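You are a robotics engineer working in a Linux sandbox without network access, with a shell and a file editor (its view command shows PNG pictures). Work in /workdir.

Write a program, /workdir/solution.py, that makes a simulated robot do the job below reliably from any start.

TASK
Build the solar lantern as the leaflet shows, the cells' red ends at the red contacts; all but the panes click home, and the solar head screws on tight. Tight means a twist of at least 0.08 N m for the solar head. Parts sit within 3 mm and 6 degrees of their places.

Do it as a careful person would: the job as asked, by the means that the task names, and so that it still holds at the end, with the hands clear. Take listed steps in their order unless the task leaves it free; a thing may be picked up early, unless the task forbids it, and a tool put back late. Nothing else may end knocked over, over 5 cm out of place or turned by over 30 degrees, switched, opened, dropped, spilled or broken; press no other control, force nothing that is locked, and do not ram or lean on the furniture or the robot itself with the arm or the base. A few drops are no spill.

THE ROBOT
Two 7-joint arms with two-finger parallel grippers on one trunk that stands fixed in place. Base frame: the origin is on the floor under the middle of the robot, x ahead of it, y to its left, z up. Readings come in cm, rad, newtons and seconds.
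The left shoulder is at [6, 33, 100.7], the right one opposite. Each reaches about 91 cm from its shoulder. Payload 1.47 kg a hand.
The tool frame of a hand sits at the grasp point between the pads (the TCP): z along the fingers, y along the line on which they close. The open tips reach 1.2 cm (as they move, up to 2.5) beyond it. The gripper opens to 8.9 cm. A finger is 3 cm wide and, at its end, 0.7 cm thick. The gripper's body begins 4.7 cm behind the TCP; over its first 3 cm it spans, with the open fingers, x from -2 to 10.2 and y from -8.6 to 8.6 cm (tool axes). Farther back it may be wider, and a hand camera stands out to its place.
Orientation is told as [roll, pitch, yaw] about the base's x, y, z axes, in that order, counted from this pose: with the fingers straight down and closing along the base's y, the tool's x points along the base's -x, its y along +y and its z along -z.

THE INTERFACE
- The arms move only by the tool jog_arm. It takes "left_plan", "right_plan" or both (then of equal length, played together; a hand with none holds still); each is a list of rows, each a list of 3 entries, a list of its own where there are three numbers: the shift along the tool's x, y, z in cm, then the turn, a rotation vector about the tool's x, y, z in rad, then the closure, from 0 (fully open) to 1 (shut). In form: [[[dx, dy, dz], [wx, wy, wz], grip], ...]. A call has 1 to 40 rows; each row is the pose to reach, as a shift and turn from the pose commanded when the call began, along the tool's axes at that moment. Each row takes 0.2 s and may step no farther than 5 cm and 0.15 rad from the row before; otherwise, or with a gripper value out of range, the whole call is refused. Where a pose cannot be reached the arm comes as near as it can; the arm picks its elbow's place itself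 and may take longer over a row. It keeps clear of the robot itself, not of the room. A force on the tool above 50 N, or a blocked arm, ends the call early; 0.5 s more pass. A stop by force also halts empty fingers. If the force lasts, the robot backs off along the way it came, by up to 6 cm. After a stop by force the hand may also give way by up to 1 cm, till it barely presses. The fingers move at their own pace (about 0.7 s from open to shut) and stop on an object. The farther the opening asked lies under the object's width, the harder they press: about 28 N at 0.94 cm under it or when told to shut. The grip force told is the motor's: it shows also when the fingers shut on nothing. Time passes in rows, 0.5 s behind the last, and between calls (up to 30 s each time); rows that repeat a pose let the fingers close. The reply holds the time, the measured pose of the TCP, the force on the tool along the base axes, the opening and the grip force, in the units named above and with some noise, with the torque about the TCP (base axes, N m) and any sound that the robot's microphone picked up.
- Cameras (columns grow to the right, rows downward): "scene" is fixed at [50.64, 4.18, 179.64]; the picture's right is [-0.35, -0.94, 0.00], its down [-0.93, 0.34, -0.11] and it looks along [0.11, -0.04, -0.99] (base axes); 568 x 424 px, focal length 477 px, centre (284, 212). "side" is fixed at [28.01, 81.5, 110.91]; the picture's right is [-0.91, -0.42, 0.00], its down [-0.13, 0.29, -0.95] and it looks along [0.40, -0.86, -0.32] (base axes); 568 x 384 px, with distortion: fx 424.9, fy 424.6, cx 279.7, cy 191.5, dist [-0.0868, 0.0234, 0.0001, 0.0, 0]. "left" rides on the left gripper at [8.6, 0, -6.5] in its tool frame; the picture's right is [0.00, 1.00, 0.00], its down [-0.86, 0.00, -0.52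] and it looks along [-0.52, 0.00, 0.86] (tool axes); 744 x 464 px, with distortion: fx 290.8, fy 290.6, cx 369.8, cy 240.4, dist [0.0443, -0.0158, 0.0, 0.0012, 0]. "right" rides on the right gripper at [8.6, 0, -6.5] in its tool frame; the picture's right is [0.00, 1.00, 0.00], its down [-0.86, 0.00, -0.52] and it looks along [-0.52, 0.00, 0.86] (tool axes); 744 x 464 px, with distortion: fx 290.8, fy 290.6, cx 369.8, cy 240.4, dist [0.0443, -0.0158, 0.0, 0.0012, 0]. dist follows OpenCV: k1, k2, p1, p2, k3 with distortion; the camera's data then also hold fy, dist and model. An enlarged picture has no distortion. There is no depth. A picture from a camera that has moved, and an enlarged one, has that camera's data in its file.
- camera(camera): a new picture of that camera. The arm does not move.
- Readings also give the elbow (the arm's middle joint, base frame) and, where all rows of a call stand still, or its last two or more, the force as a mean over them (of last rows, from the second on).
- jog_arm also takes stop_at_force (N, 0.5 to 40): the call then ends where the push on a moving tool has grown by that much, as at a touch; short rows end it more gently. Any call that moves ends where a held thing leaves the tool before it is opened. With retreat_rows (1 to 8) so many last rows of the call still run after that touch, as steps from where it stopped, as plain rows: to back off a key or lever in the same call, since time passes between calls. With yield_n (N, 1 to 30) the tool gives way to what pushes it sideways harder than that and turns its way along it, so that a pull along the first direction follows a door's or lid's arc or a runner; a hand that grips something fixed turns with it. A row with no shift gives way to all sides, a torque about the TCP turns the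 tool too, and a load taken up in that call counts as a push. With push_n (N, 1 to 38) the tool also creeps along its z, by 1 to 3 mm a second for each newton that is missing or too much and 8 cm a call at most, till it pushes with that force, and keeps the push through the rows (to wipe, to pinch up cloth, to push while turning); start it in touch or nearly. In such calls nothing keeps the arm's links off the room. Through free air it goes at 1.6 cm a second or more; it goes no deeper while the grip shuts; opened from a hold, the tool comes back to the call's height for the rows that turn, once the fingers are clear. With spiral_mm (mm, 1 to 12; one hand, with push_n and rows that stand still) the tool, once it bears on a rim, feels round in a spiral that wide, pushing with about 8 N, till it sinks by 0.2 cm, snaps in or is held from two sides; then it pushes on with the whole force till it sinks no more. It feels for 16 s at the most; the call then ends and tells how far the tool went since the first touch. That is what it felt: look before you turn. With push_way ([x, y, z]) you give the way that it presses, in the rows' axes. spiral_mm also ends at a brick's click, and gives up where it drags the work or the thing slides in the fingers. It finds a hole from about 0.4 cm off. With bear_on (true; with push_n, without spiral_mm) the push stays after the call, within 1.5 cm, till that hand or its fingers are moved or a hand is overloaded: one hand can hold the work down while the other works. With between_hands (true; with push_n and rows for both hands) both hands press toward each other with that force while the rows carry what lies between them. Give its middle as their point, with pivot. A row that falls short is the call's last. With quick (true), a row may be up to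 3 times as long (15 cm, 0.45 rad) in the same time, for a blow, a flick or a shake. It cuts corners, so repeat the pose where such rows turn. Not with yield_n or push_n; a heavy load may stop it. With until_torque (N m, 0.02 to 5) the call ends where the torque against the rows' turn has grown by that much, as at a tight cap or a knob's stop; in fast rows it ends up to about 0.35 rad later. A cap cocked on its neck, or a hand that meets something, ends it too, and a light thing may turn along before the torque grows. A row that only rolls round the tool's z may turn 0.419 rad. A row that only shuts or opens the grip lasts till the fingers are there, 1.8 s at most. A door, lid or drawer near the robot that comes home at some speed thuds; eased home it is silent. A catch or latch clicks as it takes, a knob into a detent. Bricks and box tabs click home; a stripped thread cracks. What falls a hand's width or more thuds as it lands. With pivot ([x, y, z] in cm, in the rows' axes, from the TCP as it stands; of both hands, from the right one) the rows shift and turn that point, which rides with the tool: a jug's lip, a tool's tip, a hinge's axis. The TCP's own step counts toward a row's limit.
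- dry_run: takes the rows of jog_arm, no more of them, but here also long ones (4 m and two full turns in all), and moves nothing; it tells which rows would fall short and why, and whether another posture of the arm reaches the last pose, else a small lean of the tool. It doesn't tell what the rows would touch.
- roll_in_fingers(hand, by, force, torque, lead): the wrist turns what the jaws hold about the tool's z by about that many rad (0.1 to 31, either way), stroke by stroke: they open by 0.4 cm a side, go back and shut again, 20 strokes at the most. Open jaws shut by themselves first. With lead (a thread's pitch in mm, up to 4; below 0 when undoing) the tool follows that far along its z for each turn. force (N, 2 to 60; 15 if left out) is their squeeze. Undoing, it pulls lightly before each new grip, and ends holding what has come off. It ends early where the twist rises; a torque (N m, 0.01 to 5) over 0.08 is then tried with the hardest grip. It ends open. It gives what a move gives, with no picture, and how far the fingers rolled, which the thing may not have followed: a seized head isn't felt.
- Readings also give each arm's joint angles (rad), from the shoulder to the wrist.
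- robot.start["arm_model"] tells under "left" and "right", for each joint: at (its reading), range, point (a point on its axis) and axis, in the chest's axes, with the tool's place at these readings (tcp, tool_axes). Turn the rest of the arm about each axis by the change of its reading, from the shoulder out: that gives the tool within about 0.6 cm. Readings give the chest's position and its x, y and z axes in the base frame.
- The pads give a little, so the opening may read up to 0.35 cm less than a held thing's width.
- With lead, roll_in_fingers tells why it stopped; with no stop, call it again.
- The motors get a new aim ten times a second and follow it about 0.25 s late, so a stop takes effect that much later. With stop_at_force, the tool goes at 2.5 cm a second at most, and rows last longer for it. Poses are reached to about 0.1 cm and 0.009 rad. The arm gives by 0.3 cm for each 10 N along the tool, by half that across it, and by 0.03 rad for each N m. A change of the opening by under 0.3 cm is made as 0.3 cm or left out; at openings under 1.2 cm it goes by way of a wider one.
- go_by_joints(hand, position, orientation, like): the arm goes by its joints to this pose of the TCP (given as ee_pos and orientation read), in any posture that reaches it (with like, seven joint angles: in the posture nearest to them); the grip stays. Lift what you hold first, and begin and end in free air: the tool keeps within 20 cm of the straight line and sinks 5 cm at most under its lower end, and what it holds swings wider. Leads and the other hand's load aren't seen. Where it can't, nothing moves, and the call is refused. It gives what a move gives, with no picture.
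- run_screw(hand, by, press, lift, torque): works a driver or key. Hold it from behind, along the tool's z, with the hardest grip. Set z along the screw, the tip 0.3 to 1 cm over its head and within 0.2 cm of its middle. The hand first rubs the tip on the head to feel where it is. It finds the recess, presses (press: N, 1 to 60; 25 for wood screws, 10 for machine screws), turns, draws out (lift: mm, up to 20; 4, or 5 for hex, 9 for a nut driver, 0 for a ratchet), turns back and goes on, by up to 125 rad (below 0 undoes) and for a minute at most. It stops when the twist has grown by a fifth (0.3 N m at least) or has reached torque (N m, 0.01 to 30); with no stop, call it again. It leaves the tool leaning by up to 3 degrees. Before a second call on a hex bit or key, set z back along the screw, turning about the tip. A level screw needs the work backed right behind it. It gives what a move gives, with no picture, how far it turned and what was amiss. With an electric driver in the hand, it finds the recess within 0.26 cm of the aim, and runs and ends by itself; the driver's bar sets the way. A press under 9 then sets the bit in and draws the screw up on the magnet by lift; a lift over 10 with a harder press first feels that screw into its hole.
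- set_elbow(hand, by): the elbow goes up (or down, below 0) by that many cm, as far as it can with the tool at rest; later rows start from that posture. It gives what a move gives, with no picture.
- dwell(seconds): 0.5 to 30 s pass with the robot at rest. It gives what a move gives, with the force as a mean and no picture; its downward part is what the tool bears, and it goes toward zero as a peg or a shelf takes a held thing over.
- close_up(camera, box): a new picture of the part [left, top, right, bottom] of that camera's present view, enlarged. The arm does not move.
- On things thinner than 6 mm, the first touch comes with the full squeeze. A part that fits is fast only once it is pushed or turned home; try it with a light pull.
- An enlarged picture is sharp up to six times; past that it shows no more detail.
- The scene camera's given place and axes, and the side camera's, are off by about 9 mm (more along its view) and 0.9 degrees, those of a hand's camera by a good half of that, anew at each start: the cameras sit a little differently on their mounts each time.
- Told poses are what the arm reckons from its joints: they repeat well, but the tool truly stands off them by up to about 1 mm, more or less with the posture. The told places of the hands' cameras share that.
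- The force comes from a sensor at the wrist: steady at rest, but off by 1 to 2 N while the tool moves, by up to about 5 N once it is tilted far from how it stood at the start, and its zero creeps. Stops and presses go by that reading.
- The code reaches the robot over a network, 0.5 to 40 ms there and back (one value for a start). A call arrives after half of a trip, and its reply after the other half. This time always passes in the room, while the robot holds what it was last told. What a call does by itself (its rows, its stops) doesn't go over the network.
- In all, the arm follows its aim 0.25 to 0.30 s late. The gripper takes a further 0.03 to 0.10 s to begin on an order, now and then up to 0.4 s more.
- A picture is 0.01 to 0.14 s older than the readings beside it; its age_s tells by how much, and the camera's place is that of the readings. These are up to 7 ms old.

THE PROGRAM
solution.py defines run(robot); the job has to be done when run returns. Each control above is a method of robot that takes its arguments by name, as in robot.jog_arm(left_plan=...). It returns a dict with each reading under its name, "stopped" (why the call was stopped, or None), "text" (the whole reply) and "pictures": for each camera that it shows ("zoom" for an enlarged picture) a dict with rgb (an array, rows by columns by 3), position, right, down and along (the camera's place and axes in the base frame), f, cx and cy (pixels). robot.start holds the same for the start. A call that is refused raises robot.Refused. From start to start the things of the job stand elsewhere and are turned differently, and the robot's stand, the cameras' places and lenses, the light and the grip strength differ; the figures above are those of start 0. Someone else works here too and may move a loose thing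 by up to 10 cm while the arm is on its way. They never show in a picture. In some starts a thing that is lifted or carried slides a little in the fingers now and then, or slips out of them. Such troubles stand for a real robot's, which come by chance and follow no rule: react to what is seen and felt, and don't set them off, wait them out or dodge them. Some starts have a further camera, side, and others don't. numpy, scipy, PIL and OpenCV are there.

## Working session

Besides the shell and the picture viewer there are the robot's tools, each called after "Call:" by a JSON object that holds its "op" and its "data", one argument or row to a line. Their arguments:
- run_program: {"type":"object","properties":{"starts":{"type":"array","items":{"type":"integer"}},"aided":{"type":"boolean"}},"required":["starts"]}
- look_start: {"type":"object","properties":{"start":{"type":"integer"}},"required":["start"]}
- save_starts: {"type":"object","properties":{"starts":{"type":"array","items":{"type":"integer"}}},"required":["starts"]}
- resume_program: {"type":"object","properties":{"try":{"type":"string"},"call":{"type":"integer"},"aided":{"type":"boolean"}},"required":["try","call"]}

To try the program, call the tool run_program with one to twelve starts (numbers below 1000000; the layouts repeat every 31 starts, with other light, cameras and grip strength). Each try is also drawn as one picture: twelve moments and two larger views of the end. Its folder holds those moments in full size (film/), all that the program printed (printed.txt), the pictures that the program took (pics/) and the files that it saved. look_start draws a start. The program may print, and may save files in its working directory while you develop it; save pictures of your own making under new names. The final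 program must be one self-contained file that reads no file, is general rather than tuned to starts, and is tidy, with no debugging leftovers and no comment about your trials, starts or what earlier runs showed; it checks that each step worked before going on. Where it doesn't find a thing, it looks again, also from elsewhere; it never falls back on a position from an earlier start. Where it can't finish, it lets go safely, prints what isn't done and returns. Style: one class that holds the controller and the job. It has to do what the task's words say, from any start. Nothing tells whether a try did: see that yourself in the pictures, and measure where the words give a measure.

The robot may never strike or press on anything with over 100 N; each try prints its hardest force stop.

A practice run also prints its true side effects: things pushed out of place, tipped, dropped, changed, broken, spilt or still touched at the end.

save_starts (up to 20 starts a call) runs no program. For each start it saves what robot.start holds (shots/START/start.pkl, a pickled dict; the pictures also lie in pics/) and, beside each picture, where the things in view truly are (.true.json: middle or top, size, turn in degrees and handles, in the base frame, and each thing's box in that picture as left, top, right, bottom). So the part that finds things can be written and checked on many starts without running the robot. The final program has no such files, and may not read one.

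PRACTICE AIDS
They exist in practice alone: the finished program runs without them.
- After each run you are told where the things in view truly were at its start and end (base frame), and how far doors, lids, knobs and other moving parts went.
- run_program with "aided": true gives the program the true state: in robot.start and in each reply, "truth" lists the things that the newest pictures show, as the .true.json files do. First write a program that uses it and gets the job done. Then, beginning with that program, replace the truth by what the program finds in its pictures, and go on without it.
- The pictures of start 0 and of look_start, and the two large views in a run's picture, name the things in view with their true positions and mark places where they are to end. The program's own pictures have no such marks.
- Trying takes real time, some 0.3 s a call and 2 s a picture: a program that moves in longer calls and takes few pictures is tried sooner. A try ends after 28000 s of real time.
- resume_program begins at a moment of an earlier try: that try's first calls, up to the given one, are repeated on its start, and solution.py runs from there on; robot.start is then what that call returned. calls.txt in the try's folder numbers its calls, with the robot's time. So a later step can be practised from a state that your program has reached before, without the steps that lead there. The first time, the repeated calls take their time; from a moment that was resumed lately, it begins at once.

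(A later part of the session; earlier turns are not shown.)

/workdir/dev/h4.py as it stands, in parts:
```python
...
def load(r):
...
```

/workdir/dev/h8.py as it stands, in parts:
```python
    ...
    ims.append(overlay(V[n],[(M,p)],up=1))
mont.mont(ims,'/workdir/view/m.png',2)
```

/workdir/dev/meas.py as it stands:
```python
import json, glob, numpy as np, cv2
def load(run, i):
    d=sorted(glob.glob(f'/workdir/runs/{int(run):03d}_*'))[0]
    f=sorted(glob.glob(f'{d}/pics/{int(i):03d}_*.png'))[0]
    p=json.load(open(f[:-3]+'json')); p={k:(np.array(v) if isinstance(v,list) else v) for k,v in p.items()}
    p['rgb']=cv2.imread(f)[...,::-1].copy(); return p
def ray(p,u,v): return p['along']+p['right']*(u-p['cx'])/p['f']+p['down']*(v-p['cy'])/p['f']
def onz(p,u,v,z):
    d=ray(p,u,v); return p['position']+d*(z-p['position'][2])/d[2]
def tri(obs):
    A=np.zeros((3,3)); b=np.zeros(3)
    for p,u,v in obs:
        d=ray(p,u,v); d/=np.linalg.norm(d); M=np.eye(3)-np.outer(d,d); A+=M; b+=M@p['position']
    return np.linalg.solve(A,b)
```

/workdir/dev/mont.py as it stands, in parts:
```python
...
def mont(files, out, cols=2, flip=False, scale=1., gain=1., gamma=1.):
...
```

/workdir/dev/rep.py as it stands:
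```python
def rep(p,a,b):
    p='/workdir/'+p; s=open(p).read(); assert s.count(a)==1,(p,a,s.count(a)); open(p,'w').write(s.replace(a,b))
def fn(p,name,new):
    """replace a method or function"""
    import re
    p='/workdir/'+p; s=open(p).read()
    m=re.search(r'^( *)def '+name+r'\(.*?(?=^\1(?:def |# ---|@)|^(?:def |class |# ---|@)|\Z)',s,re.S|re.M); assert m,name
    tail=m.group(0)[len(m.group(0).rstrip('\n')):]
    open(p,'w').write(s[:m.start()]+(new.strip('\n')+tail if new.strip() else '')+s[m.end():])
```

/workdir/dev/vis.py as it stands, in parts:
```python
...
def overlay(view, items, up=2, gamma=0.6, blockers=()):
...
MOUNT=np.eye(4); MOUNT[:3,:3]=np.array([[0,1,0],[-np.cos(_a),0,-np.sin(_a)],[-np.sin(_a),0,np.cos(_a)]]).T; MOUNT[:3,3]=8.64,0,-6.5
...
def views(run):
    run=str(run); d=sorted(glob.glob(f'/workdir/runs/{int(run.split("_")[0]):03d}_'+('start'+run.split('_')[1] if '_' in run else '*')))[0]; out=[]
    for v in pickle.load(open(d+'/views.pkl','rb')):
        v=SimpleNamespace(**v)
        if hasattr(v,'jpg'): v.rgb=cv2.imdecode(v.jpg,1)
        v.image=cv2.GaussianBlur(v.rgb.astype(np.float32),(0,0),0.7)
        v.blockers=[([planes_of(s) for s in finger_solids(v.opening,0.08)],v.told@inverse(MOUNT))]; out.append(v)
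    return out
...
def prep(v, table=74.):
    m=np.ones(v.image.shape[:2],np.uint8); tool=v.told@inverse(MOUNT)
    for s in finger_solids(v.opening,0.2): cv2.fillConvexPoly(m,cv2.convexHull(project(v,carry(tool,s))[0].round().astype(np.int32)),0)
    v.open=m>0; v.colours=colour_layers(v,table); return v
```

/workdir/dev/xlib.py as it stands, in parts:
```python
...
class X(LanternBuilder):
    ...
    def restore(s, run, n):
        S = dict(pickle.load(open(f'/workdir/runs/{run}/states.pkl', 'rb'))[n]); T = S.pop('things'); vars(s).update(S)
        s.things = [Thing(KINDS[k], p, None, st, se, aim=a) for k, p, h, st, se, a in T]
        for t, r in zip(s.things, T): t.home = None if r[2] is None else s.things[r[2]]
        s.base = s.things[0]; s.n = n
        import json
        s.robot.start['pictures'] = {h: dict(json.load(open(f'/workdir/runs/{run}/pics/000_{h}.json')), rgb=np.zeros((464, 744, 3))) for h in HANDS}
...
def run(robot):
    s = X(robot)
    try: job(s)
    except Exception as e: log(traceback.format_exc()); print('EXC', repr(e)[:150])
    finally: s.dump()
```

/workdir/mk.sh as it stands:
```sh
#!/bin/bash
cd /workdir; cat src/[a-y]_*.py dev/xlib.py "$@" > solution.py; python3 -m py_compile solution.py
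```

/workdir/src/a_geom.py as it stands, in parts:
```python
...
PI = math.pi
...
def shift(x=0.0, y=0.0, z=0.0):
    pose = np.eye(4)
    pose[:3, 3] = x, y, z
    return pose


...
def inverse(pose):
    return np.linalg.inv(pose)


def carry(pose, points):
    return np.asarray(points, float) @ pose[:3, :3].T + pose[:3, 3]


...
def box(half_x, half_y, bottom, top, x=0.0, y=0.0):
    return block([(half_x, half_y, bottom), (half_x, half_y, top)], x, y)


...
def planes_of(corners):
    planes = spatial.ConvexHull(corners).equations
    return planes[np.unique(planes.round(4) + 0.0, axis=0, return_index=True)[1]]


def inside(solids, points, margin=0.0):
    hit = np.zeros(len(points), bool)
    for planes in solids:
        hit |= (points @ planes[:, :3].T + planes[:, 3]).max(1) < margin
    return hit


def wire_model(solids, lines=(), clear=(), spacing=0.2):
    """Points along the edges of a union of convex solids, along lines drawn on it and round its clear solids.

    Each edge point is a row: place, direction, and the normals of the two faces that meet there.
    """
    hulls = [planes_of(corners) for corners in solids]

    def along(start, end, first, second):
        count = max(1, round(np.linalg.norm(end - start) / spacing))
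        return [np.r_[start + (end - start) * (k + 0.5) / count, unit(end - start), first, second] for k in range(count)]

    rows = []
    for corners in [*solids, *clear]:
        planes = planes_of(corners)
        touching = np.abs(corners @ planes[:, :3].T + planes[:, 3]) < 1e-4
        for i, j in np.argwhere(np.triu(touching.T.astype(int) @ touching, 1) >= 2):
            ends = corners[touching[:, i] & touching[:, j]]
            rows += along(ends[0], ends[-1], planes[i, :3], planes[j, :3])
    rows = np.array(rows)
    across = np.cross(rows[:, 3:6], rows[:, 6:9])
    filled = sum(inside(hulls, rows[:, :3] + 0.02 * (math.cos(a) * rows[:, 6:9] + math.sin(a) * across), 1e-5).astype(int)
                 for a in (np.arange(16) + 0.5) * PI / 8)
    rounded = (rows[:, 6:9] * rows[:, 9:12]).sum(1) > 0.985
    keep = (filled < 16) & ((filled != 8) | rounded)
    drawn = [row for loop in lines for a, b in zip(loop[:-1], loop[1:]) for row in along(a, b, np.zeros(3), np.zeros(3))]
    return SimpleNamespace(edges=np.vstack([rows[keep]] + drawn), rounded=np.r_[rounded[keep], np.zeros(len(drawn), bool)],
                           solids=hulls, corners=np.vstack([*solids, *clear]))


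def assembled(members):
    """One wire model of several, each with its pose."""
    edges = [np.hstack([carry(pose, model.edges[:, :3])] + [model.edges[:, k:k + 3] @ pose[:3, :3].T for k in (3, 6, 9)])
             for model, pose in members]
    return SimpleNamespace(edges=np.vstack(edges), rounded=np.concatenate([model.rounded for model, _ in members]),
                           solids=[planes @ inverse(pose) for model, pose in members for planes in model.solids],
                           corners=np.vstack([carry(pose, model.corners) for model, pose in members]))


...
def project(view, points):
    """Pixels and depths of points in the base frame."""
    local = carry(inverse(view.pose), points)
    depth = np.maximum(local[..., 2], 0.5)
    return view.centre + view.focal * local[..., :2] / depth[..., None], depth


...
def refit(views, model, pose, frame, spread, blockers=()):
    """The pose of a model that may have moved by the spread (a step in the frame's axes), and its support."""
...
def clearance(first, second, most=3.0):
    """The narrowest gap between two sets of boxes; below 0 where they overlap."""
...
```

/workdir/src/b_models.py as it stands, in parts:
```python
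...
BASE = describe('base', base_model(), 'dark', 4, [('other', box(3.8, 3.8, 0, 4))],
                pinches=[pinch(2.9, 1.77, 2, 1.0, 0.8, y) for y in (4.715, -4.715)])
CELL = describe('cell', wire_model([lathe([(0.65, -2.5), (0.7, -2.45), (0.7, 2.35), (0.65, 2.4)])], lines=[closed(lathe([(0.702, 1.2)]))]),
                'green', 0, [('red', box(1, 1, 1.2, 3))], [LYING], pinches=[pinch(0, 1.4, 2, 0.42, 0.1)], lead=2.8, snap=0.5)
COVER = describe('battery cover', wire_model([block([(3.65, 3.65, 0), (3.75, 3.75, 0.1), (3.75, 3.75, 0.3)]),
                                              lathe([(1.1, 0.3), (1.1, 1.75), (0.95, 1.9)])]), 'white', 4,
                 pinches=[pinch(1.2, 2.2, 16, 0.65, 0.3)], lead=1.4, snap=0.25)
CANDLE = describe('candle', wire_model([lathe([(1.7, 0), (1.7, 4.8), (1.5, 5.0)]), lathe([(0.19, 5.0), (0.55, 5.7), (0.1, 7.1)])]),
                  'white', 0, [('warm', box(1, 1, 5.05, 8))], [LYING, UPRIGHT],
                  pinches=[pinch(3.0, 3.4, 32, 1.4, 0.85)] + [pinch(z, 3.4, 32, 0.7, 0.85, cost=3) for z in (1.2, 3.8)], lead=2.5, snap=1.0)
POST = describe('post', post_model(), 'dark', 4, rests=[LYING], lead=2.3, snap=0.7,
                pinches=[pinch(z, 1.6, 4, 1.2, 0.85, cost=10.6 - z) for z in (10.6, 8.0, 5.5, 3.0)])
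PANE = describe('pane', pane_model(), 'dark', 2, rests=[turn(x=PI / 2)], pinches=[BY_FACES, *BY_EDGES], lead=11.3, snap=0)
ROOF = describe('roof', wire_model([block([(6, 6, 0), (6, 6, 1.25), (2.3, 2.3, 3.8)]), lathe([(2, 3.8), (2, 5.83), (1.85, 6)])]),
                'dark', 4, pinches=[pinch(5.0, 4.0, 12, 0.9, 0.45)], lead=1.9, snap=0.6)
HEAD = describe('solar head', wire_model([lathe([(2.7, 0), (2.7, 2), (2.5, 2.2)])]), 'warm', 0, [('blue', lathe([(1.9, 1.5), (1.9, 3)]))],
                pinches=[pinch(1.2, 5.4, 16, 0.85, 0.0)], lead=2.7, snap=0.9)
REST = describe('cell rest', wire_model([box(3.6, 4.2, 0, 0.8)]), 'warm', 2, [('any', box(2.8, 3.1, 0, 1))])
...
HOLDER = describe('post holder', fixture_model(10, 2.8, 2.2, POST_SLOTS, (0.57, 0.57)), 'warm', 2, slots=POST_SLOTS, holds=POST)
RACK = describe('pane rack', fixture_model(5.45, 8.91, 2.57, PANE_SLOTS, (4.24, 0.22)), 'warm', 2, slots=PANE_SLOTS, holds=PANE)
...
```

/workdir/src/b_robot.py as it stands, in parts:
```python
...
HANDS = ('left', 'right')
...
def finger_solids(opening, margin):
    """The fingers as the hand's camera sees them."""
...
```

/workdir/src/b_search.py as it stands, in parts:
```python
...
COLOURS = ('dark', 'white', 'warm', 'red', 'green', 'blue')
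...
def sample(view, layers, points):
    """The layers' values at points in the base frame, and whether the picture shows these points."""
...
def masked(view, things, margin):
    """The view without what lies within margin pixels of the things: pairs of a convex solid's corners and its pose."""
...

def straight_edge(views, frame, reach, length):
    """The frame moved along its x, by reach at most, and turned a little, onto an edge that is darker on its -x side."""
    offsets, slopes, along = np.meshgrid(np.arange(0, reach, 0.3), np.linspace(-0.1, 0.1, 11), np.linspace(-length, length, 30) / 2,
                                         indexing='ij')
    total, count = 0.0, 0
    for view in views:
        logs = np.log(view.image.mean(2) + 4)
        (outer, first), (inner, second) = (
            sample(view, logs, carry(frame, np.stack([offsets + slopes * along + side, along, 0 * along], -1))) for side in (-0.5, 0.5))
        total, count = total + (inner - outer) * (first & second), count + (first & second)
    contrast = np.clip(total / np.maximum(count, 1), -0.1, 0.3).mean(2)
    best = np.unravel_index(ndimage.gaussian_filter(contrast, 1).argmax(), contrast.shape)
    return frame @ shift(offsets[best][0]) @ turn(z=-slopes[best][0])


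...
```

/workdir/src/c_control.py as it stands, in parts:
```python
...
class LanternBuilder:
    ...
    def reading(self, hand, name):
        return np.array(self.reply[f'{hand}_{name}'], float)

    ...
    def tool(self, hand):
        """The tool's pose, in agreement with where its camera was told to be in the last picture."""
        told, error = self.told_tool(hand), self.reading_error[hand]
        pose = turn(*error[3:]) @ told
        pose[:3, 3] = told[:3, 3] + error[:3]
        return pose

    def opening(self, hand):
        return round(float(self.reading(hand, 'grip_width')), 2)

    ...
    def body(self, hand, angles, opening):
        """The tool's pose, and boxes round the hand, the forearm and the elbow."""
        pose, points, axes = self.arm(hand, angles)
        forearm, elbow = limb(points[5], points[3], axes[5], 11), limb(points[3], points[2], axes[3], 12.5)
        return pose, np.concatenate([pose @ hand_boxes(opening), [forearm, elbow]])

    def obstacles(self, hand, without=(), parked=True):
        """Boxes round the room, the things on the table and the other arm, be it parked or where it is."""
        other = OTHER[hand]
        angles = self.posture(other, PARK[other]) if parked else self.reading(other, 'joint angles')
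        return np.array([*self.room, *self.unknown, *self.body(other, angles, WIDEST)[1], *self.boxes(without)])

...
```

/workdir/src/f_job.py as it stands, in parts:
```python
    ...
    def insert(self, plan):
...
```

```bash
cd /workdir && cat dev/vis.py | head -40; for s in 6 25 18 4; do echo == $s; awk '/INJECT/{print substr($0,1,70); k=0} /  fit / && k<14{match($0,/\[[0-9]+\]/); v=substr($0,RSTART,RLENGTH); if(v!=pv){printf "%s ", v; k++}; pv=v; if(k==14) print ""}' runs/026_start$s/log.txt; done
```

```text
import sys, glob, json, pickle
sys.path.insert(0,'/workdir/dev')
import os
for f in sorted(glob.glob('/workdir/src/[ab]_*.py')): exec(compile(open(f).read(), f, 'exec'))
from meas import load
np.set_printoptions(precision=3,suppress=True,linewidth=180)
def mkview(p, fix=np.eye(4)):
    T=np.eye(4); U,_,V=np.linalg.svd(np.c_[p['right'],p['down'],p['along']]); T[:3,:3]=U@V; T[:3,3]=p['position']
    return SimpleNamespace(told=T,pose=T@fix,focal=p['f'],centre=np.array([p['cx'],p['cy']]),rgb=p['rgb'],image=cv2.GaussianBlur(p['rgb'].astype(np.float32),(0,0),0.7),blockers=[])
def overlay(view, items, up=2, gamma=0.6, blockers=()):
    im=np.clip(255*(view.rgb[...,::-1]/255.)**gamma,0,255).astype(np.uint8)
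    im=cv2.resize(im,None,fx=up,fy=up,interpolation=cv2.INTER_CUBIC)
    for model,pose in items:
        e=seen_edges(view,model,pose,[*blockers,*view.blockers])
        if not len(e): continue
        err,merit,_,_=edge_errors(view,e,pose,0.02)
        for (u,v),m in zip(project(view,carry(pose,e[:,:3]))[0],merit):
            cv2.circle(im,(int(((u+.5)*up-.5)*16),int(((v+.5)*up-.5)*16)),14 if up>1 else 8,(0,255,0) if m>0.3 else (0,0,255),-1,cv2.LINE_AA,4)
    return im
def ptri(obs):
    """obs: (view, pose, u, v) -> point in model axes"""
    A=np.zeros((3,3)); b=np.zeros(3)
    for v,T,x,y in obs:
        C=inverse(T)@v.pose; d=C[:3,:3]@np.r_[(np.array([x,y])-v.centre)/v.focal,1]; d/=np.linalg.norm(d); M=np.eye(3)-np.outer(d,d); A+=M; b+=M@C[:3,3]
    return np.linalg.solve(A,b)
def pplane(v,T,x,y,axis,val):
    C=inverse(T)@v.pose; d=C[:3,:3]@np.r_[(np.array([x,y])-v.centre)/v.focal,1]
    return C[:3,3]+d*(val-C[axis,3])/d[axis]
def score(M,views,poses,tol):
    s=0
    for v,T in zip(views,poses):
        e=seen_edges(v,M,T,v.blockers)
        if len(e): s+=(edge_errors(v,e,T,tol)[1]-0.25).sum()
    return s
def dims(make,par,views,poses,names=None,steps=(0.06,0.03,0.015),refit=None):
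    for st in steps:
        for n in names or par:
            c={}
            def f(k):
                if k not in c:
== 6
[14] [16] [17] [18] [19] [20] [21] [22] [23] [24]   MISHAP INJECT ('cell', 1) 0.03 [50.3  18.59 81.29] call 98
[26] [27] [28] [29] [30] [31]   MISHAP INJECT ('battery cover', 0) 0.88 [56.66 -4.34 85.08] call 136
[33] [34] [35] == 25
[14] [15] [16] [17] [18] [19] [20] [21]   MISHAP INJECT ('cell', 1) 0.78 [59.76  1.74 84.25] call 94
[23] [24] [25] [26] [27] [28]   MISHAP INJECT ('battery cover', 0) 0.5 [64.51 20.58 84.85] call 131
[30] [31] [32] [33] [34] [35] [36] [37] [38] [39] [40]   MISHAP INJECT ('candle', 0) 0.27 [78.5   8.85 89.2 ] call 197
[42] [43] [44] [45] [46] [47] [48] [49] [50] [51] [52] [53] [54] [55] 
  MISHAP INJECT ('post', 2) 0.24 [ 55.98 -32.21  92.57] call 620
[138] [139] [140] [141] [142] [143] [144] [145] [146] [147] [148] [149] [150]  
  MISHAP INJECT ('pane', 3) 0.84 [ 59.36  -9.98 101.71] call 752
[173] [191]   MISHAP INJECT ('roof', 0) 0.51 [71.41 14.31 98.48] call 829
[193] [194] [195] [196] [197] [198] [199] [200] [201] [202] == 18
[14]   MISHAP INJECT ('battery cover', 0) 0.51 [62.9   7.41 84.56] call 49
[16] [17] [18] [19] [20] [21] [22] [23]   MISHAP INJECT ('cell', 1) 0.11 [61.55 18.01 81.39] call 106
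[25] [26] [27] [28] [29] [30] [31] [32] [33] [34] [35] [36] [37] [38] 
  MISHAP INJECT ('post', 3) 0.08 [ 56.73 -36.61  90.63] call 298
[66] [67] [68] [69] [70] [71] [72] [73]  [74] [75]  [76] [77] 
  MISHAP INJECT ('pane', 2) 0.11 [ 68.93 -26.84  88.74] call 387
[91] [92] [93] [94]  [95] [96]  [97] [98]  [99] [100]  
  MISHAP INJECT ('roof', 0) 0.71 [66.37  3.47 98.35] call 458
[112] [115] [118] [128] [129] [131] [132] [133] [134] [137] [141] [155] [158] [162] 
== 4
[14]   MISHAP INJECT ('battery cover', 0) 0.82 [ 48.46 -12.68  84.63] call 
[16] [17] [18] [19] [20]   MISHAP INJECT ('cell', 0) 0.86 [54.99  3.85 84.35] call 85
[22] [23] [24] [25] [26] [27] [28] [29] [30] [31] [35] [39] [43] [49] 
  MISHAP INJECT ('candle', 0) 0.21 [47.17 23.87 83.19] call 624
[168] [169] [170] [171] [172] [173] [174] [175] [176] [177] [178] [179] [180] [181] 
  MISHAP INJECT ('post', 3) 0.42 [ 54.09 -34.8   93.59] call 955
[245] [246] [247] [251] [253] [254] 
```

```bash
cd /workdir && cat > dev/cut.py <<'E'
"""cut.py out run:ids ... : keeps a few views with the world"""
import sys,pickle,glob,cv2,numpy as np
sys.path.insert(0,'/workdir/dev'); import mont
ims=[]
for a in sys.argv[1:]:
    r,ids=a.split(':'); V=pickle.load(open(glob.glob(f'/workdir/runs/{int(r.split("_")[0]):03d}_start{r.split("_")[1]}')[0]+'/views.pkl','rb'))
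    for i in map(int,ids.split(',')):
        im=cv2.imdecode(V[i]['jpg'],1)[...,::-1].copy(); im=cv2.resize(im,None,fx=.66,fy=.66,interpolation=cv2.INTER_AREA); cv2.putText(im,f'{r}:{i}',(4,16),0,0.5,(0,0,255),1); ims.append(im)
mont.mont(ims,'/workdir/view/m.png',3)
E
python3 dev/cut.py 26_6:33,34 26_25:30,173,193,195 26_18:25,112,115 26_4:22,245,246
```

```text
(no output)
```

View /workdir/view/m.png

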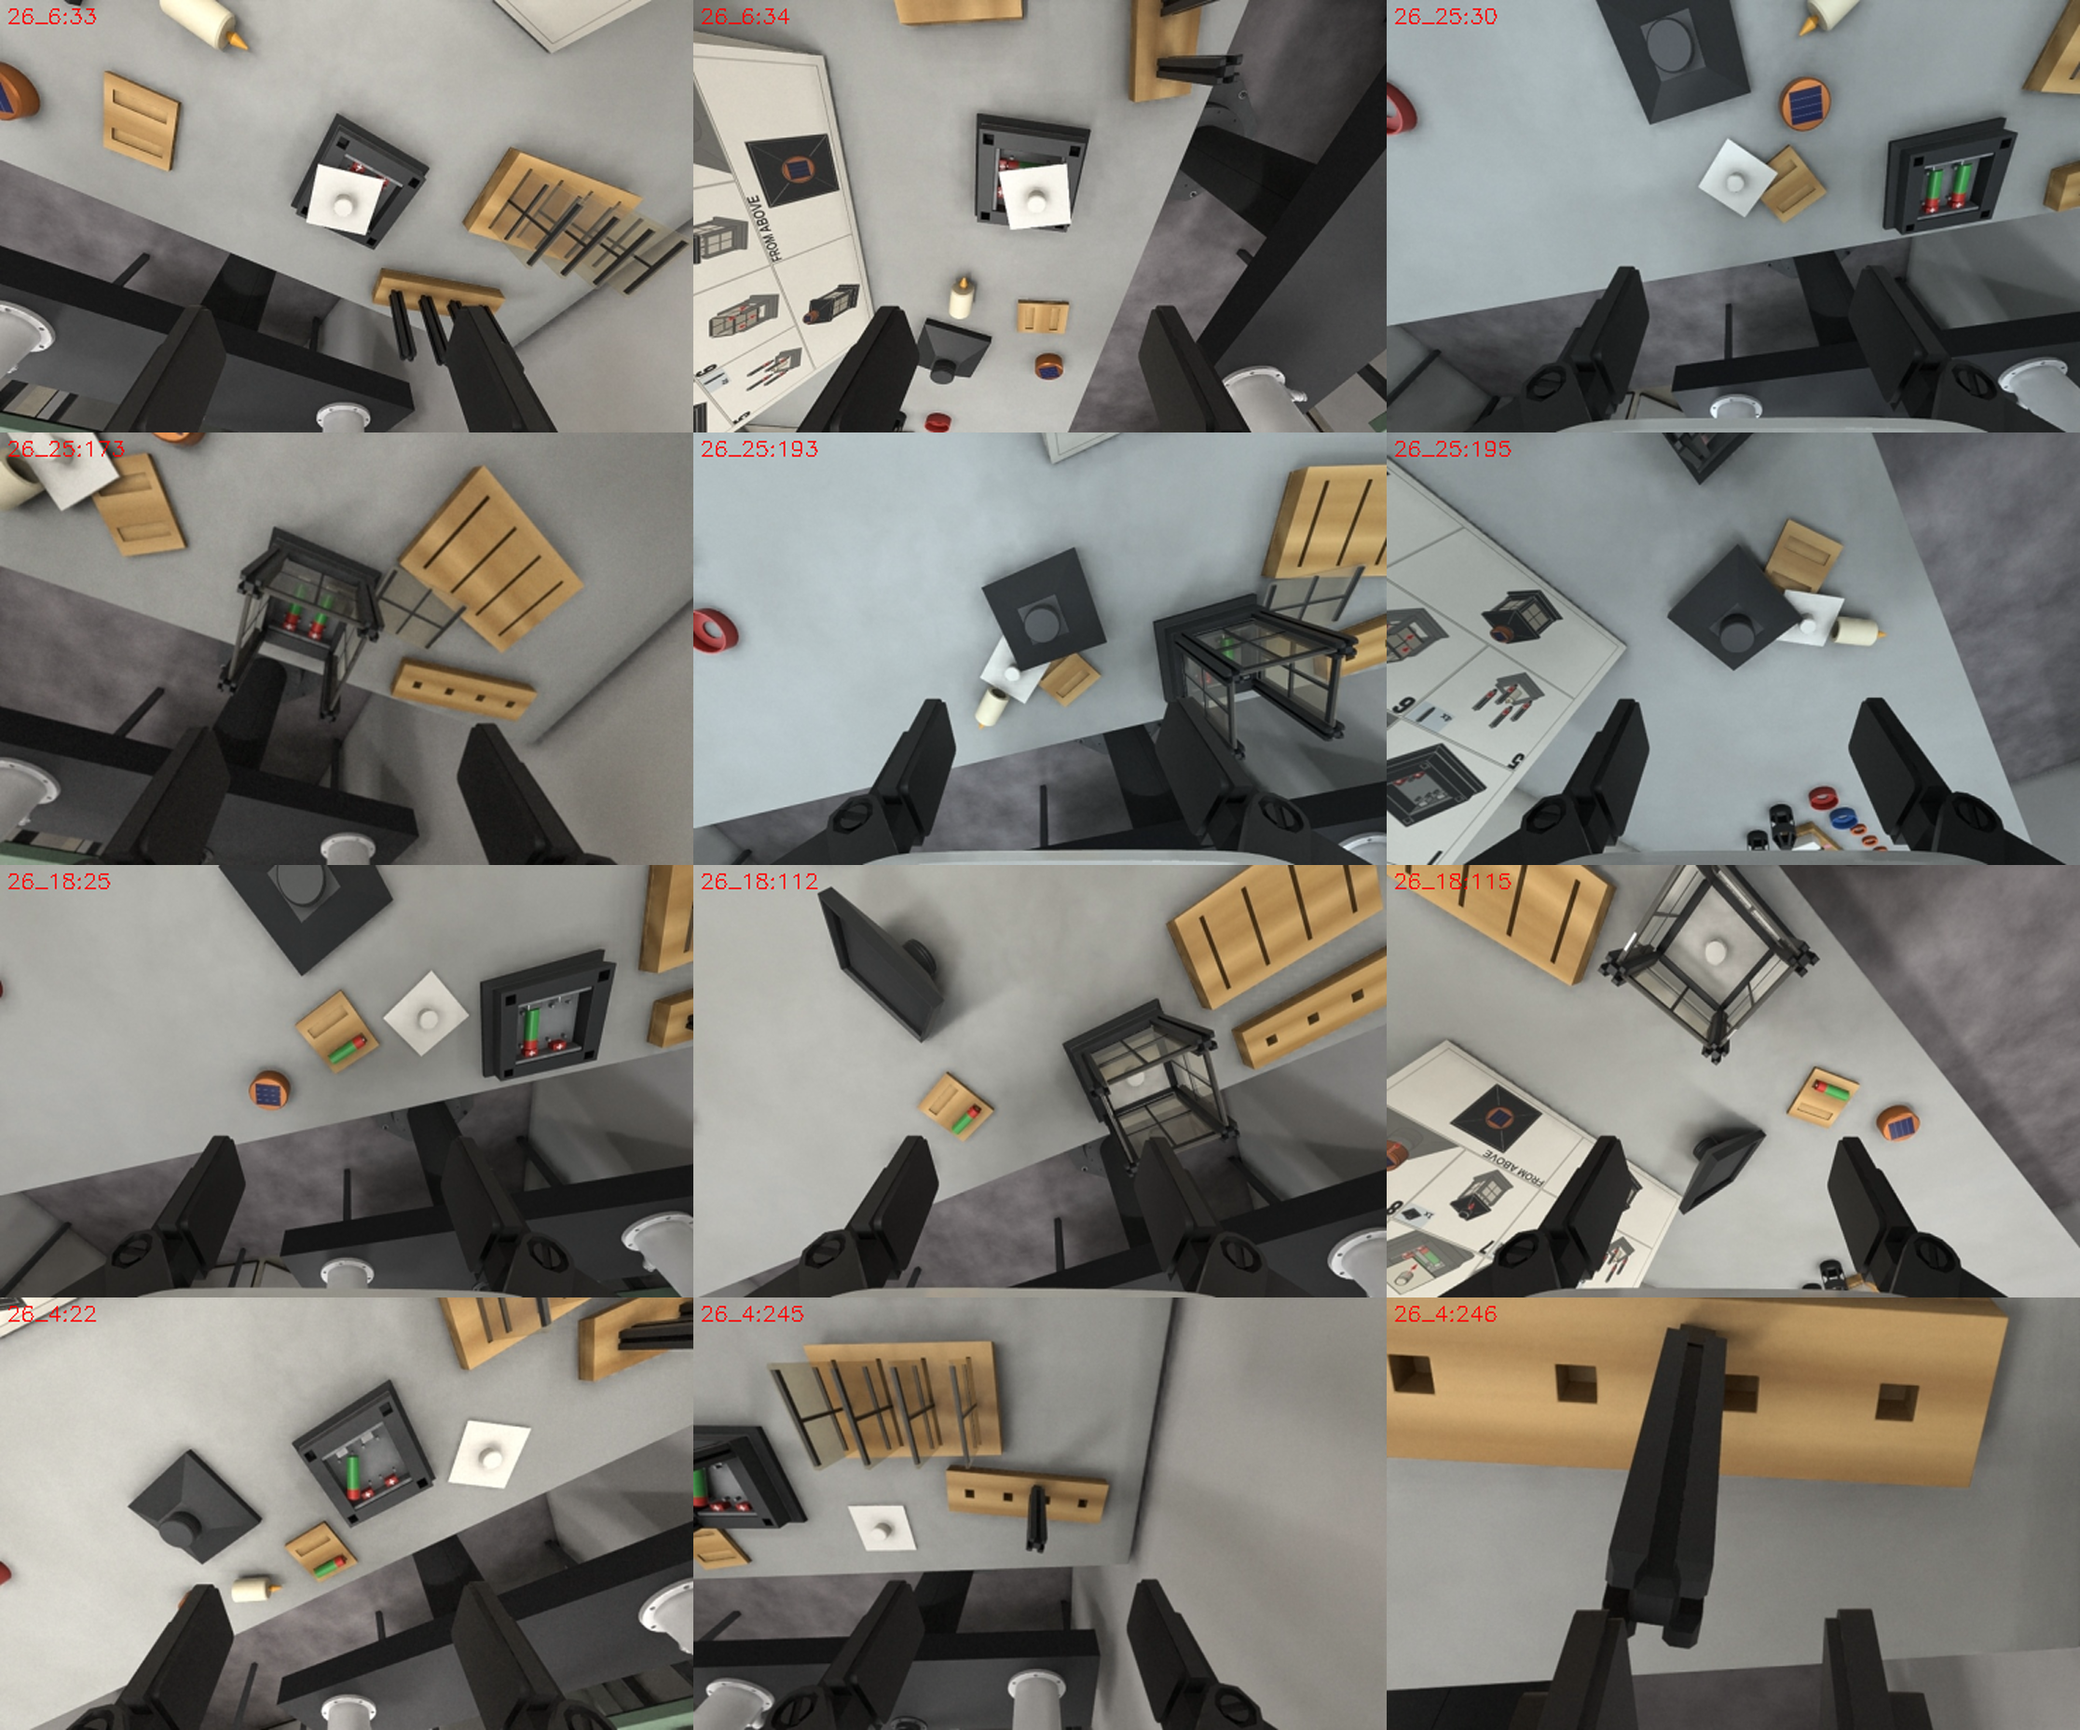

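```bash
cd /workdir && for s in 11 12 6 22 25 27 18 4; do d=runs/026_start$s; echo $s $(ls $d/pics | wc -l) $(stat -c %y $d/world.pkl | cut -c12-19) $(stat -c %y $d/pics/$(ls -t $d/pics | head -1) | cut -c12-19) $(ls $d/pics | tail -1) $(cat $d/printed.txt | tr '\n' ';' | cut -c1-200); done; grep -B3 -A8 "PICK candle" runs/026_start18/log.txt | head -5; sed -n '/STEP.*candle/,+3p' runs/026_start6/log.txt | cut -c1-150; grep -v "^    " runs/026_start6/log.txt | tail -16 | head -3; tail -3 runs/026_start6/log.txt | cut -c1-150
```

```text
11 158 16:45:41 00:00:00 331_zoom.png FAILED cell the cell does not go in;
12 84 16:45:36 00:00:00 161_zoom.png FAILED cell the cell lies so that it cannot be taken to its place;
6 92 16:44:55 00:00:00 196_zoom.png FAILED battery cover the battery cover is not to be seen;FAILED candle there is no clear way for the arm;FAILED post there is no clear way for the arm;
22 112 16:44:48 00:00:00 220_zoom.png FAILED battery cover the battery cover is not to be seen;FAILED candle the candle lies so that it cannot be taken to its place;
25 414 16:45:52 00:00:00 933_zoom.png FAILED battery cover the battery cover is not between the pads;FAILED candle the candle does not go in;FAILED pane the pane lies so that it cannot be taken to its place;FAILED roof the roof is not whe
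27 88 16:45:34 00:00:00 173_zoom.png FAILED cell the cell lies so that it cannot be taken to its place;
18 348 16:45:47 00:00:00 724_zoom.png FAILED cell the fingers met something over the cell;FAILED candle the candle lies so that it cannot be taken to its place;FAILED roof the roof is not where it was;
4 534 16:45:07 00:00:00 995_zoom.png FAILED cell the cell lies so that it cannot be taken to its place;FAILED battery cover the battery cover does not go in;FAILED candle the candle does not go in;FAILED post the post lies so that it can
STEP 167 fit_part candle
PICK candle right call 167 [65.83 17.84 75.94] -> [58.13 -6.08 77.81] cost 8.98
    168 350s jog_ r [ 42.04  -9.02 107.09] F [-0.2  0.5  0.4] w 4.88 j3 0.27  
  MISHAP 350.5 there is no clear way for the arm
  MISHAP 395.5 there is no clear way for the arm
PICK candle right call 172 [65.83 17.84 75.94] -> [58.13 -6.08 77.81] cost 8.98
  MISHAP 408.4 there is no clear way for the arm
PICK post right call 178 [ 46.19 -19.45  74.83] -> [ 62.79 -10.62  76.22] cost 0.9
    179 461s jog_ r [ 42.04  -9.03 107.09] F [-0.2  0.5  0.7] w 2.96 j3 0.27  
  MISHAP 460.7 there is no clear way for the arm
```

```bash
cd /workdir && cat > /tmp/j.py <<'E'
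def job(s):
    s.restore('026_start6', 167)
    for h in HANDS: print(h, s.reading(h,'joint angles'), s.tool(h)[:3,3], s.opening(h))
    c=[t for t in s.things if t.kind is CANDLE][0]; print([(t.kind.name,t.pose[:3,3]) for t in s.things if t.kind in (COVER,CANDLE)])
    for h in HANDS:
        B=s.body(h,s.reading(h,'joint angles'),s.opening(h))[1]; O=s.obstacles(h,[],False)
        G=np.array([[clearance(B[i:i+1],O[j:j+1]) for j in range(len(O))] for i in range(len(B))]); print(h,G.min(),np.unravel_index(G.argmin(),G.shape))
E
./mk.sh /tmp/j.py; grep -n "^ *16[0-8] " runs/026_start6/log.txt | cut -c1-120
```

```text
214:    161 305s go_b l [ 60.     9.03 107.2 ] F [0.2 0.  0.3] w 8.89 j3 -0.03  
215:    163 307s go_b l [ 41.86  36.08 105.02] F [0.2 0.2 0.1] w 8.89 j3 -0.01  
216:    164 310s jog_ r [ 49.17 -31.83 122.79] F [-0.2  0.5  0. ] w 8.89 j3 -0.01  
217:    165 312s go_b r [ 47.36  -5.43 123.39] F [-0.4  0.3  0.1] w 8.89 j3 0.32  
218:    166 319s jog_ r [ 42.02  -9.02 107.07] F [-0.3  0.4  0.4] w 8.89 j3 0.27 {'stop_at_force': 8} 
234:    168 350s jog_ r [ 42.04  -9.02 107.09] F [-0.2  0.5  0.4] w 4.88 j3 0.27  
```

Call:
{"op": "resume_program", "data": {
  "try": "026_start6",
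  "call": 167
}}

```text
start 6: the program ran to its end; ended at 319 s after 0 calls; force stops 0; side effects: none; picture: runs/027_start6/film.png
truly, at the start (base frame, cm): lantern base middle [65.2, -7.7, 75.8], turned -4.0 degrees; lantern pane middle [66.2, -22.9, 79.6], turned 11.0 degrees; lantern pane middle [67.1, -27.2, 79.6], turned 11.0 degrees; lantern pane middle [67.9, -31.5, 79.6], turned 11.0 degrees; lantern pane middle [68.8, -35.8, 79.6], turned 11.0 degrees; rechargeable cell middle [50.3, 18.8, 75.2], turned -85.0 degrees; rechargeable cell middle [54.5, 19.1, 75.2], turned -85.0 degrees; battery cover middle [47.0, 5.0, 74.9], turned -77.0 degrees; electric candle middle [65.7, 14.2, 75.7], turned -95.0 degrees; corner post middle [46.3, -19.5, 80.6], turned -74.0 degrees; corner post middle [47.6, -24.1, 80.6], turned -74.0 degrees; corner post middle [49.0, -28.7, 80.6], turned -74.0 degrees; corner post middle [50.3, -33.4, 80.6], turned -74.0 degrees; lantern roof middle [68.2, 29.9, 77.0], turned 73.0 degrees; solar head middle [49.2, 31.8, 75.1], turned 111.0 degrees; post holder middle [48.3, -26.4, 75.1], turned -74.0 degrees
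truly, at the end (base frame, cm): lantern base middle [58.0, -6.0, 75.8], turned 1.0 degrees; lantern pane middle [66.2, -22.9, 79.6], turned 11.0 degrees; lantern pane middle [67.1, -27.2, 79.6], turned 11.0 degrees; lantern pane middle [67.9, -31.5, 79.6], turned 11.0 degrees; lantern pane middle [68.8, -35.8, 79.6], turned 11.0 degrees; rechargeable cell middle [58.0, -4.4, 76.3], turned 1.0 degrees; rechargeable cell middle [58.0, -7.6, 76.3], turned 1.0 degrees; battery cover middle [56.7, -4.7, 78.5], turned -75.0 degrees; electric candle middle [65.7, 14.2, 75.7], turned -95.0 degrees; corner post middle [46.3, -19.5, 80.6], turned -74.0 degrees; corner post middle [47.6, -24.1, 80.6], turned -74.0 degrees; corner post middle [49.0, -28.7, 80.6], turned -74.0 degrees; corner post middle [50.3, -33.4, 80.6], turned -74.0 degrees; lantern roof middle [68.2, 29.9, 77.0], turned 73.0 degrees; solar head middle [49.2, 31.8, 75.1], turned 111.0 degrees; cell rest middle [52.4, 19.0, 74.4], turned -85.0 degrees
left [-0.08 -0.4  -0.01  2.2  -0.    1.35 -0.08] [ 41.89  35.97 104.87] 8.89
right [ 0.35 -0.36  0.27  2.17 -0.09  1.08  0.65] [ 41.9   -8.96 107.17] 8.89
[('battery cover', array([56.69, -4.32, 74.23])), ('candle', array([65.83, 17.84, 75.94]))]
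left 3.0 (np.int64(0), np.int64(0))
right -1.1104063540329072 (np.int64(16), np.int64(0))
```

```bash
cd /workdir && sed -n 40,80p dev/vis.py; cat > /tmp/l.py <<'E'
import pickle,glob,numpy as np
for r,rng in (('6',range(33,40)),('25',[*range(30,41),*range(173,180),*range(193,203)]),('18',[*range(25,35),*range(112,120)]),('4',[*range(22,24),*range(31,38),*range(245,254)])):
    V=pickle.load(open(f'/workdir/runs/026_start{r}/views.pkl','rb'))
    print(r,[(i,V[i]['hand'][0],V[i]['pose'][:3,3].round().astype(int).tolist()) for i in rng if V[i]['focal']<330])
E
python3 /tmp/l.py
```

```text
                if k not in c:
                    try: c[k]=score(make(**{**par,n:par[n]+k*st}),views,poses,max(st,0.015))
                    except Exception as e: c[k]=-1e9
                return c[k]
            k=0
            for it in range(5):
                b=max((k,k-1,k+1),key=f)
                if b==k: break
                k=b
            par[n]=round(par[n]+k*st,3)
        M=make(**par)
        if refit is not None: poses[:]=[fine_fit([v],M,T,T,refit)[0] for v,T in zip(views,poses)]
        print(par)
    return par
_a=0.5434
MOUNT=np.eye(4); MOUNT[:3,:3]=np.array([[0,1,0],[-np.cos(_a),0,-np.sin(_a)],[-np.sin(_a),0,np.cos(_a)]]).T; MOUNT[:3,3]=8.64,0,-6.5
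def undist(p):
    if 'dist' not in p: return p
    K=np.array([[p['f'],0,p['cx']],[0,p['fy'],p['cy']],[0,0,1]]); K2=K.copy(); K2[1,1]=p['f']
    q=dict(p); q['rgb']=cv2.undistort(p['rgb'],K,np.array(p['dist']),None,K2); return q
FIX8={'right':step([0.4631,0.0354,-0.2959,0.0026,0.0012,-0.0028]),'left':step([0.1685,-0.1362,0.8025,-0.0014,0.0063,0.002])}
def views(run):
    run=str(run); d=sorted(glob.glob(f'/workdir/runs/{int(run.split("_")[0]):03d}_'+('start'+run.split('_')[1] if '_' in run else '*')))[0]; out=[]
    for v in pickle.load(open(d+'/views.pkl','rb')):
        v=SimpleNamespace(**v)
        if hasattr(v,'jpg'): v.rgb=cv2.imdecode(v.jpg,1)
        v.image=cv2.GaussianBlur(v.rgb.astype(np.float32),(0,0),0.7)
        v.blockers=[([planes_of(s) for s in finger_solids(v.opening,0.08)],v.told@inverse(MOUNT))]; out.append(v)
    return out
def true(v,name): return [shift(*t['centre'][:2], t['foot_top_z'][0]) @ turn(z=np.radians(t['yaw'])) for t in v.truth if t['name'] == name]
import mont
def prep(v, table=74.):
    m=np.ones(v.image.shape[:2],np.uint8); tool=v.told@inverse(MOUNT)
    for s in finger_solids(v.opening,0.2): cv2.fillConvexPoly(m,cv2.convexHull(project(v,carry(tool,s))[0].round().astype(np.int32)),0)
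    v.open=m>0; v.colours=colour_layers(v,table); return v
6 [(33, 'r', [69, 2, 107]), (34, 'r', [58, -19, 107]), (35, 'r', [46, 5, 107]), (36, 'l', [54, 21, 116]), (37, 'l', [69, 21, 117]), (38, 'r', [70, -21, 117]), (39, 'l', [48, 9, 116])]
25 [(30, 'l', [78, 18, 108]), (32, 'r', [60, -18, 107]), (34, 'r', [48, 4, 107]), (36, 'r', [71, 1, 107]), (38, 'r', [60, -18, 107]), (173, 'r', [72, -5, 107]), (174, 'r', [76, -20, 107]), (175, 'r', [76, -8, 107]), (176, 'l', [54, 22, 117]), (177, 'l', [69, 22, 118]), (178, 'r', [70, -21, 117]), (179, 'r', [76, -13, 107]), (193, 'l', [80, 13, 110]), (195, 'l', [63, 3, 108]), (197, 'r', [49, 5, 107]), (199, 'l', [81, 13, 110]), (201, 'l', [63, 3, 108])]
18 [(25, 'l', [75, 14, 108]), (27, 'r', [60, -22, 107]), (28, 'r', [49, 2, 107]), (30, 'r', [48, 3, 107]), (32, 'r', [71, -2, 107]), (34, 'r', [60, -21, 107]), (112, 'l', [74, -1, 110]), (113, 'l', [83, 11, 111]), (114, 'l', [56, -3, 108]), (115, 'l', [56, -6, 108]), (116, 'l', [85, 14, 111]), (117, 'l', [73, -1, 109]), (118, 'l', [68, 18, 108]), (119, 'l', [77, 3, 109])]
4 [(22, 'l', [67, -4, 107]), (32, 'l', [54, 21, 115]), (33, 'l', [70, 21, 117]), (34, 'r', [70, -21, 118]), (36, 'l', [54, 21, 115]), (37, 'l', [70, 21, 117]), (245, 'r', [68, -35, 108]), (247, 'l', [30, -17, 94]), (248, 'r', [72, -30, 108]), (249, 'r', [69, -29, 108]), (250, 'r', [63, -31, 109]), (251, 'r', [48, -22, 108]), (252, 'r', [48, -38, 108])]
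```

```bash
cd /workdir && cat > /tmp/e.py <<'E'
import sys,re; sys.path.insert(0,'dev')
from rep import *
rep('src/a_geom.py',"solids=hulls, corners=np.vstack([*solids, *clear]))","solids=hulls, pieces=list(solids), corners=np.vstack([*solids, *clear]))")
rep('src/a_geom.py',"""                           corners=np.vstack([carry(pose, model.corners)""","""                           pieces=[carry(pose, piece) for model, pose in members for piece in model.pieces],
                           corners=np.vstack([carry(pose, model.corners)""")
rep('src/b_search.py',"def straight_edge(",'''def colour_grid(views, colour, others, points):
    """How well the pictures agree that the points have a colour which none of the other things explains; -1 within these."""
    alike = [(piece, other.pose) for other in others if other.kind.colour == colour for piece in other.kind.model.pieces]
    total, count = 0.12, 0.2
    for view in views:
        values, shown = sample(masked(view, alike, 1), view.colours[..., COLOURS.index(colour)], points)
        total, count = total + values * shown, count + shown
    grid = (total / count) ** 2
    for other in others:
        near = (np.abs(carry(inverse(other.pose @ other.kind.box), points[grid > 0.1])) < 1).all(1)
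        cells = tuple(np.argwhere(grid > 0.1)[near].T)
        grid[cells] = np.where(inside(other.kind.model.solids, carry(inverse(other.pose), points[cells])), -1, grid[cells])
    return grid


def body_probes(kind, model, random):
    """Points in a model with their colours, and points round it."""
    low, high = model.corners.min(0) - 1.3, model.corners.max(0) + 1.3
    points, hull = random.uniform(low, high, (60000, 3)), [planes_of(model.corners)]
    around = points[inside(hull, points, 1.3) & ~inside(hull, points, 0.7)]
    within = points[inside(model.solids, points, -0.1)]
    reach = np.linalg.norm(within - (low + high) / 2, axis=1) ** 2
    within = random.choice(within, 96, p=reach / reach.sum())
    colours = np.full(len(within), kind.colour, object)
    for colour, planes in kind.marks:
        colours[inside([planes], within)] = kind.colour if colour == 'other' else colour
    return within, colours, random.choice(around, 96)


def tumbled_poses(views, kind, model, others, middle, upright):
    """The poses, upright on the table or any at all, round a point on it in which a model best fills the space that has its colours."""
    random, pitch, shape = np.random.default_rng(0), 0.4, (110, 110, 56)
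    corner = middle - pitch * np.array([55, 55, 2])
    cells = corner + pitch * np.moveaxis(np.indices(shape, np.float32), 0, -1)
    within, colours, around = body_probes(kind, model, random)
    names, layer = np.unique([*colours, kind.colour], return_inverse=True)
    sharp = np.array([colour_grid(views, name, others, cells) for name in names])
    sharp[..., :2] = -1
    soft = ndimage.gaussian_filter(np.where(sharp < 0, sharp, ndimage.maximum_filter(sharp, (1, 3, 3, 3))), (0, 1, 1, 1))
    centre = within.mean(0)

    def score(grids, rotations, places, many):
        points = np.r_[within[:many], around[:many // 2]] - centre
        index = np.clip(np.rint((points @ rotations.transpose(0, 2, 1) + places[:, None] - corner) / pitch).astype(int), 0, np.array(shape) - 1)
        values = grids[(np.r_[layer[:many], [layer[-1]] * (many // 2)], *np.moveaxis(index, 2, 0))]
        return values[:, :many].mean(1) - 0.5 * np.maximum(values[:, many:], 0).mean(1)

    free = np.array([not upright, not upright, True])
    turns = Rotation.from_rotvec(random.uniform(-PI, PI, (60000, 1)) * (0, 0, 1)) if upright else Rotation.random(60000, random_state=0)
    rotations, weights = turns.as_matrix(), np.maximum(sharp[layer[-1]], 0).ravel() ** 3
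    places = random.choice(cells.reshape(-1, 3), 60000, p=weights / weights.sum()) - turns.apply(random.choice(within, 60000) - centre)
    places[:, 2] = middle[2] + centre[2] if upright else places[:, 2]
    scores = score(soft, rotations, places, 24)
    for grids, keep, many, size in ((soft, 1200, 32, 1.0), (soft, 500, 48, 0.6), (sharp, 250, 96, 0.3), (sharp, 120, 96, 0.15)):
        best = np.argsort(-scores)[:keep]
        rotations, places = rotations[best], places[best]
        scores = score(grids, rotations, places, many)
        for _ in range(50):
            twist = random.normal(0, size / np.linalg.norm(within - centre, axis=1).mean(), (keep, 3)) * free
            trial = Rotation.from_rotvec(twist).as_matrix() @ rotations, places + random.normal(0, size / 2, (keep, 3)) * (1, 1, not upright)
            trial_scores = score(grids, *trial, many)
            better = trial_scores > scores
            rotations[better], places[better], scores[better] = trial[0][better], trial[1][better], trial_scores[better]
    found = []
    for k in np.argsort(-scores):
        pose = shift(*places[k] - rotations[k] @ centre)
        pose[:3, :3] = rotations[k]
        outline = spatial.KDTree(carry(pose, model.edges[:, :3]))
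        if len(found) < 8 and all(outline.query(carry(other, model.edges[::7, :3]))[0].mean() > 0.25 for _, other in found):
            found.append((scores[k], pose))
    return found


def straight_edge(''')
E
python3 /tmp/e.py; cat > dev/hunt.py <<'E'
from vis import *
import time
KINDS={k.name:k for k in (BASE,CELL,COVER,CANDLE,POST,PANE,ROOF,HEAD,REST,HOLDER,RACK)}
CASES=[('26_6',[33,34,35],'battery cover',(56.7,-4.3)),('26_25',[30,32,36],'battery cover',(64.5,20.6)),('26_25',[173,174,175],'pane',(59.4,-10)),('26_25',[193,195,197],'roof',(71.4,14.3)),
 ('26_18',[25,27,28],'cell',(61.5,18)),('26_18',[112,114,118],'roof',(66.4,3.5)),('26_4',[22,32,33],'cell',(55,3.9)),('26_4',[245,251,252],'post',(54,-34.8))]
if os.path.exists('/workdir/dev/cases.py'): exec(open('/workdir/dev/cases.py').read())
def case(run,ids,name,p):
    D=pickle.load(open(glob.glob(f'/workdir/runs/{int(run.split("_")[0]):03d}_start{run.split("_")[1]}')[0]+'/views.pkl','rb')); V=[]
    for i in ids:
        v=SimpleNamespace(**D[i]); v.rgb=cv2.imdecode(v.jpg,1); v.image=cv2.GaussianBlur(v.rgb.astype(np.float32),(0,0),0.7)
        v.blockers=[([planes_of(s) for s in finger_solids(v.opening,0.08)],v.told@inverse(MOUNT))]; V.append(prep(v))
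    T=[SimpleNamespace(kind=KINDS[n],pose=q) for n,q,f in V[0].things]; kind=KINDS[name]
    me=min([t for t in T if t.kind is kind],key=lambda t:np.linalg.norm(t.pose[:2,3]-p)); others=[t for t in T if t is not me]
    return V,kind,others,np.r_[p,T[0].pose[2,3]]
if __name__=='__main__':
  ims=[]
  for c in (CASES if len(sys.argv)<2 else [CASES[int(a)] for a in sys.argv[1:]]):
    V,kind,others,mid=case(*c); t0=time.time()
    F=tumbled_poses(V,kind,kind.model,others,mid,False); t1=time.time(); R=[]
    for s,p in F:
        bl=[(o.kind.model.solids,o.pose) for o in others if np.linalg.norm((o.pose-p)[:2,3])<22]
        q,sup=refit(V[::-1],kind.model,p,p@shift(*kind.box[:3,3]),[.5,.5,.5,.12,.12,.2],bl); R.append((s+sup,s,sup,q))
    R.sort(key=lambda r:-r[0]); print(c[0],c[2],f'{t1-t0:.1f}s {time.time()-t1:.1f}s')
    for r in R[:3]: print('   ',np.array(r[1:3]).round(2),(r[3]@kind.box)[:3,3].round(1),r[3][:3,2].round(2))
    q=R[0][3]
    for v in V:
        im=overlay(v,[(kind.model,q)],up=2,gamma=.7); c_=np.clip(project(v,(q@kind.box)[:3,3])[0]*2,130,np.array(im.shape[1::-1])-130).astype(int); ims.append(im[c_[1]-130:c_[1]+130,c_[0]-130:c_[0]+130].copy())
  mont.mont(ims,'/workdir/view/m.png',6)
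E
cd dev && python3 hunt.py
```

```text
26_6 battery cover 3.7s 4.3s
    [0.79 0.84] [56.6 -4.6 78.7] [0.   0.01 1.  ]
    [0.76 0.85] [56.6 -4.6 77.3] [ 0.   -0.02 -1.  ]
    [0.75 0.85] [56.6 -4.6 77.3] [-0.   -0.02 -1.  ]
26_25 battery cover 3.1s 2.1s
    [0.74 0.85] [64.5 20.8 76. ] [0.11 0.11 0.99]
    [0.72 0.85] [64.5 20.8 76. ] [0.11 0.11 0.99]
    [0.71 0.85] [64.4 20.6 74.4] [-0.12 -0.1  -0.99]
26_25 pane 4.5s 4.9s
    [0.76 0.28] [ 46.1 -13.3  74.7] [-0.03 -1.   -0.01]
    [0.77 0.26] [ 46.2 -13.2  74.8] [-0.07  0.99 -0.08]
    [0.74 0.24] [46.2 -7.7 74.6] [ 0.05 -1.    0.05]
26_25 roof 4.0s 5.3s
    [0.78 0.38] [71.8 14.6 78.6] [0.13 0.1  0.99]
    [0.8  0.25] [72.9 14.7 78.9] [0.51 0.07 0.86]
    [0.78 0.26] [73.5 15.  80.1] [0.6  0.15 0.79]
26_18 cell 4.1s 0.5s
    [0.77 0.93] [61.6 18.  75.2] [ 0.34 -0.94 -0.02]
    [0.86 0.63] [61.5 17.8 75.7] [ 0.25 -0.96  0.14]
26_18 roof 3.3s 2.3s
    [0.8  0.85] [81.2 13.1 77.3] [ 0.21 -0.72 -0.66]
    [0.79 0.74] [81.2 13.  77.3] [ 0.23 -0.73 -0.65]
    [0.79 0.37] [80.3 11.1 79.5] [ 0.25 -0.94 -0.24]
26_4 cell 3.7s 0.8s
    [0.72 0.46] [68.7 20.6 96.1] [-0.38 -0.79 -0.48]
    [0.7  0.47] [41.2 21.2 93.8] [-0.97  0.16 -0.18]
    [0.71 0.46] [42.  21.5 95.2] [-0.9   0.05  0.44]
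26_4 post 2.4s 2.1s
    [0.78 0.43] [ 38.6 -18.2  74.7] [ 0.   -1.    0.04]
    [0.77 0.42] [ 38.7 -23.3  75. ] [-0.02 -1.   -0.09]
    [0.78 0.39] [ 38.7 -23.3  75.1] [-0.01 -1.   -0.04]
```

View /workdir/view/m.png

```text
read_image /workdir/view/m.png failed: ret.returncode=1, ret.stderr=b'convert: the picture is 4464x1856 pixels; each side may be at most 4096\n'
```

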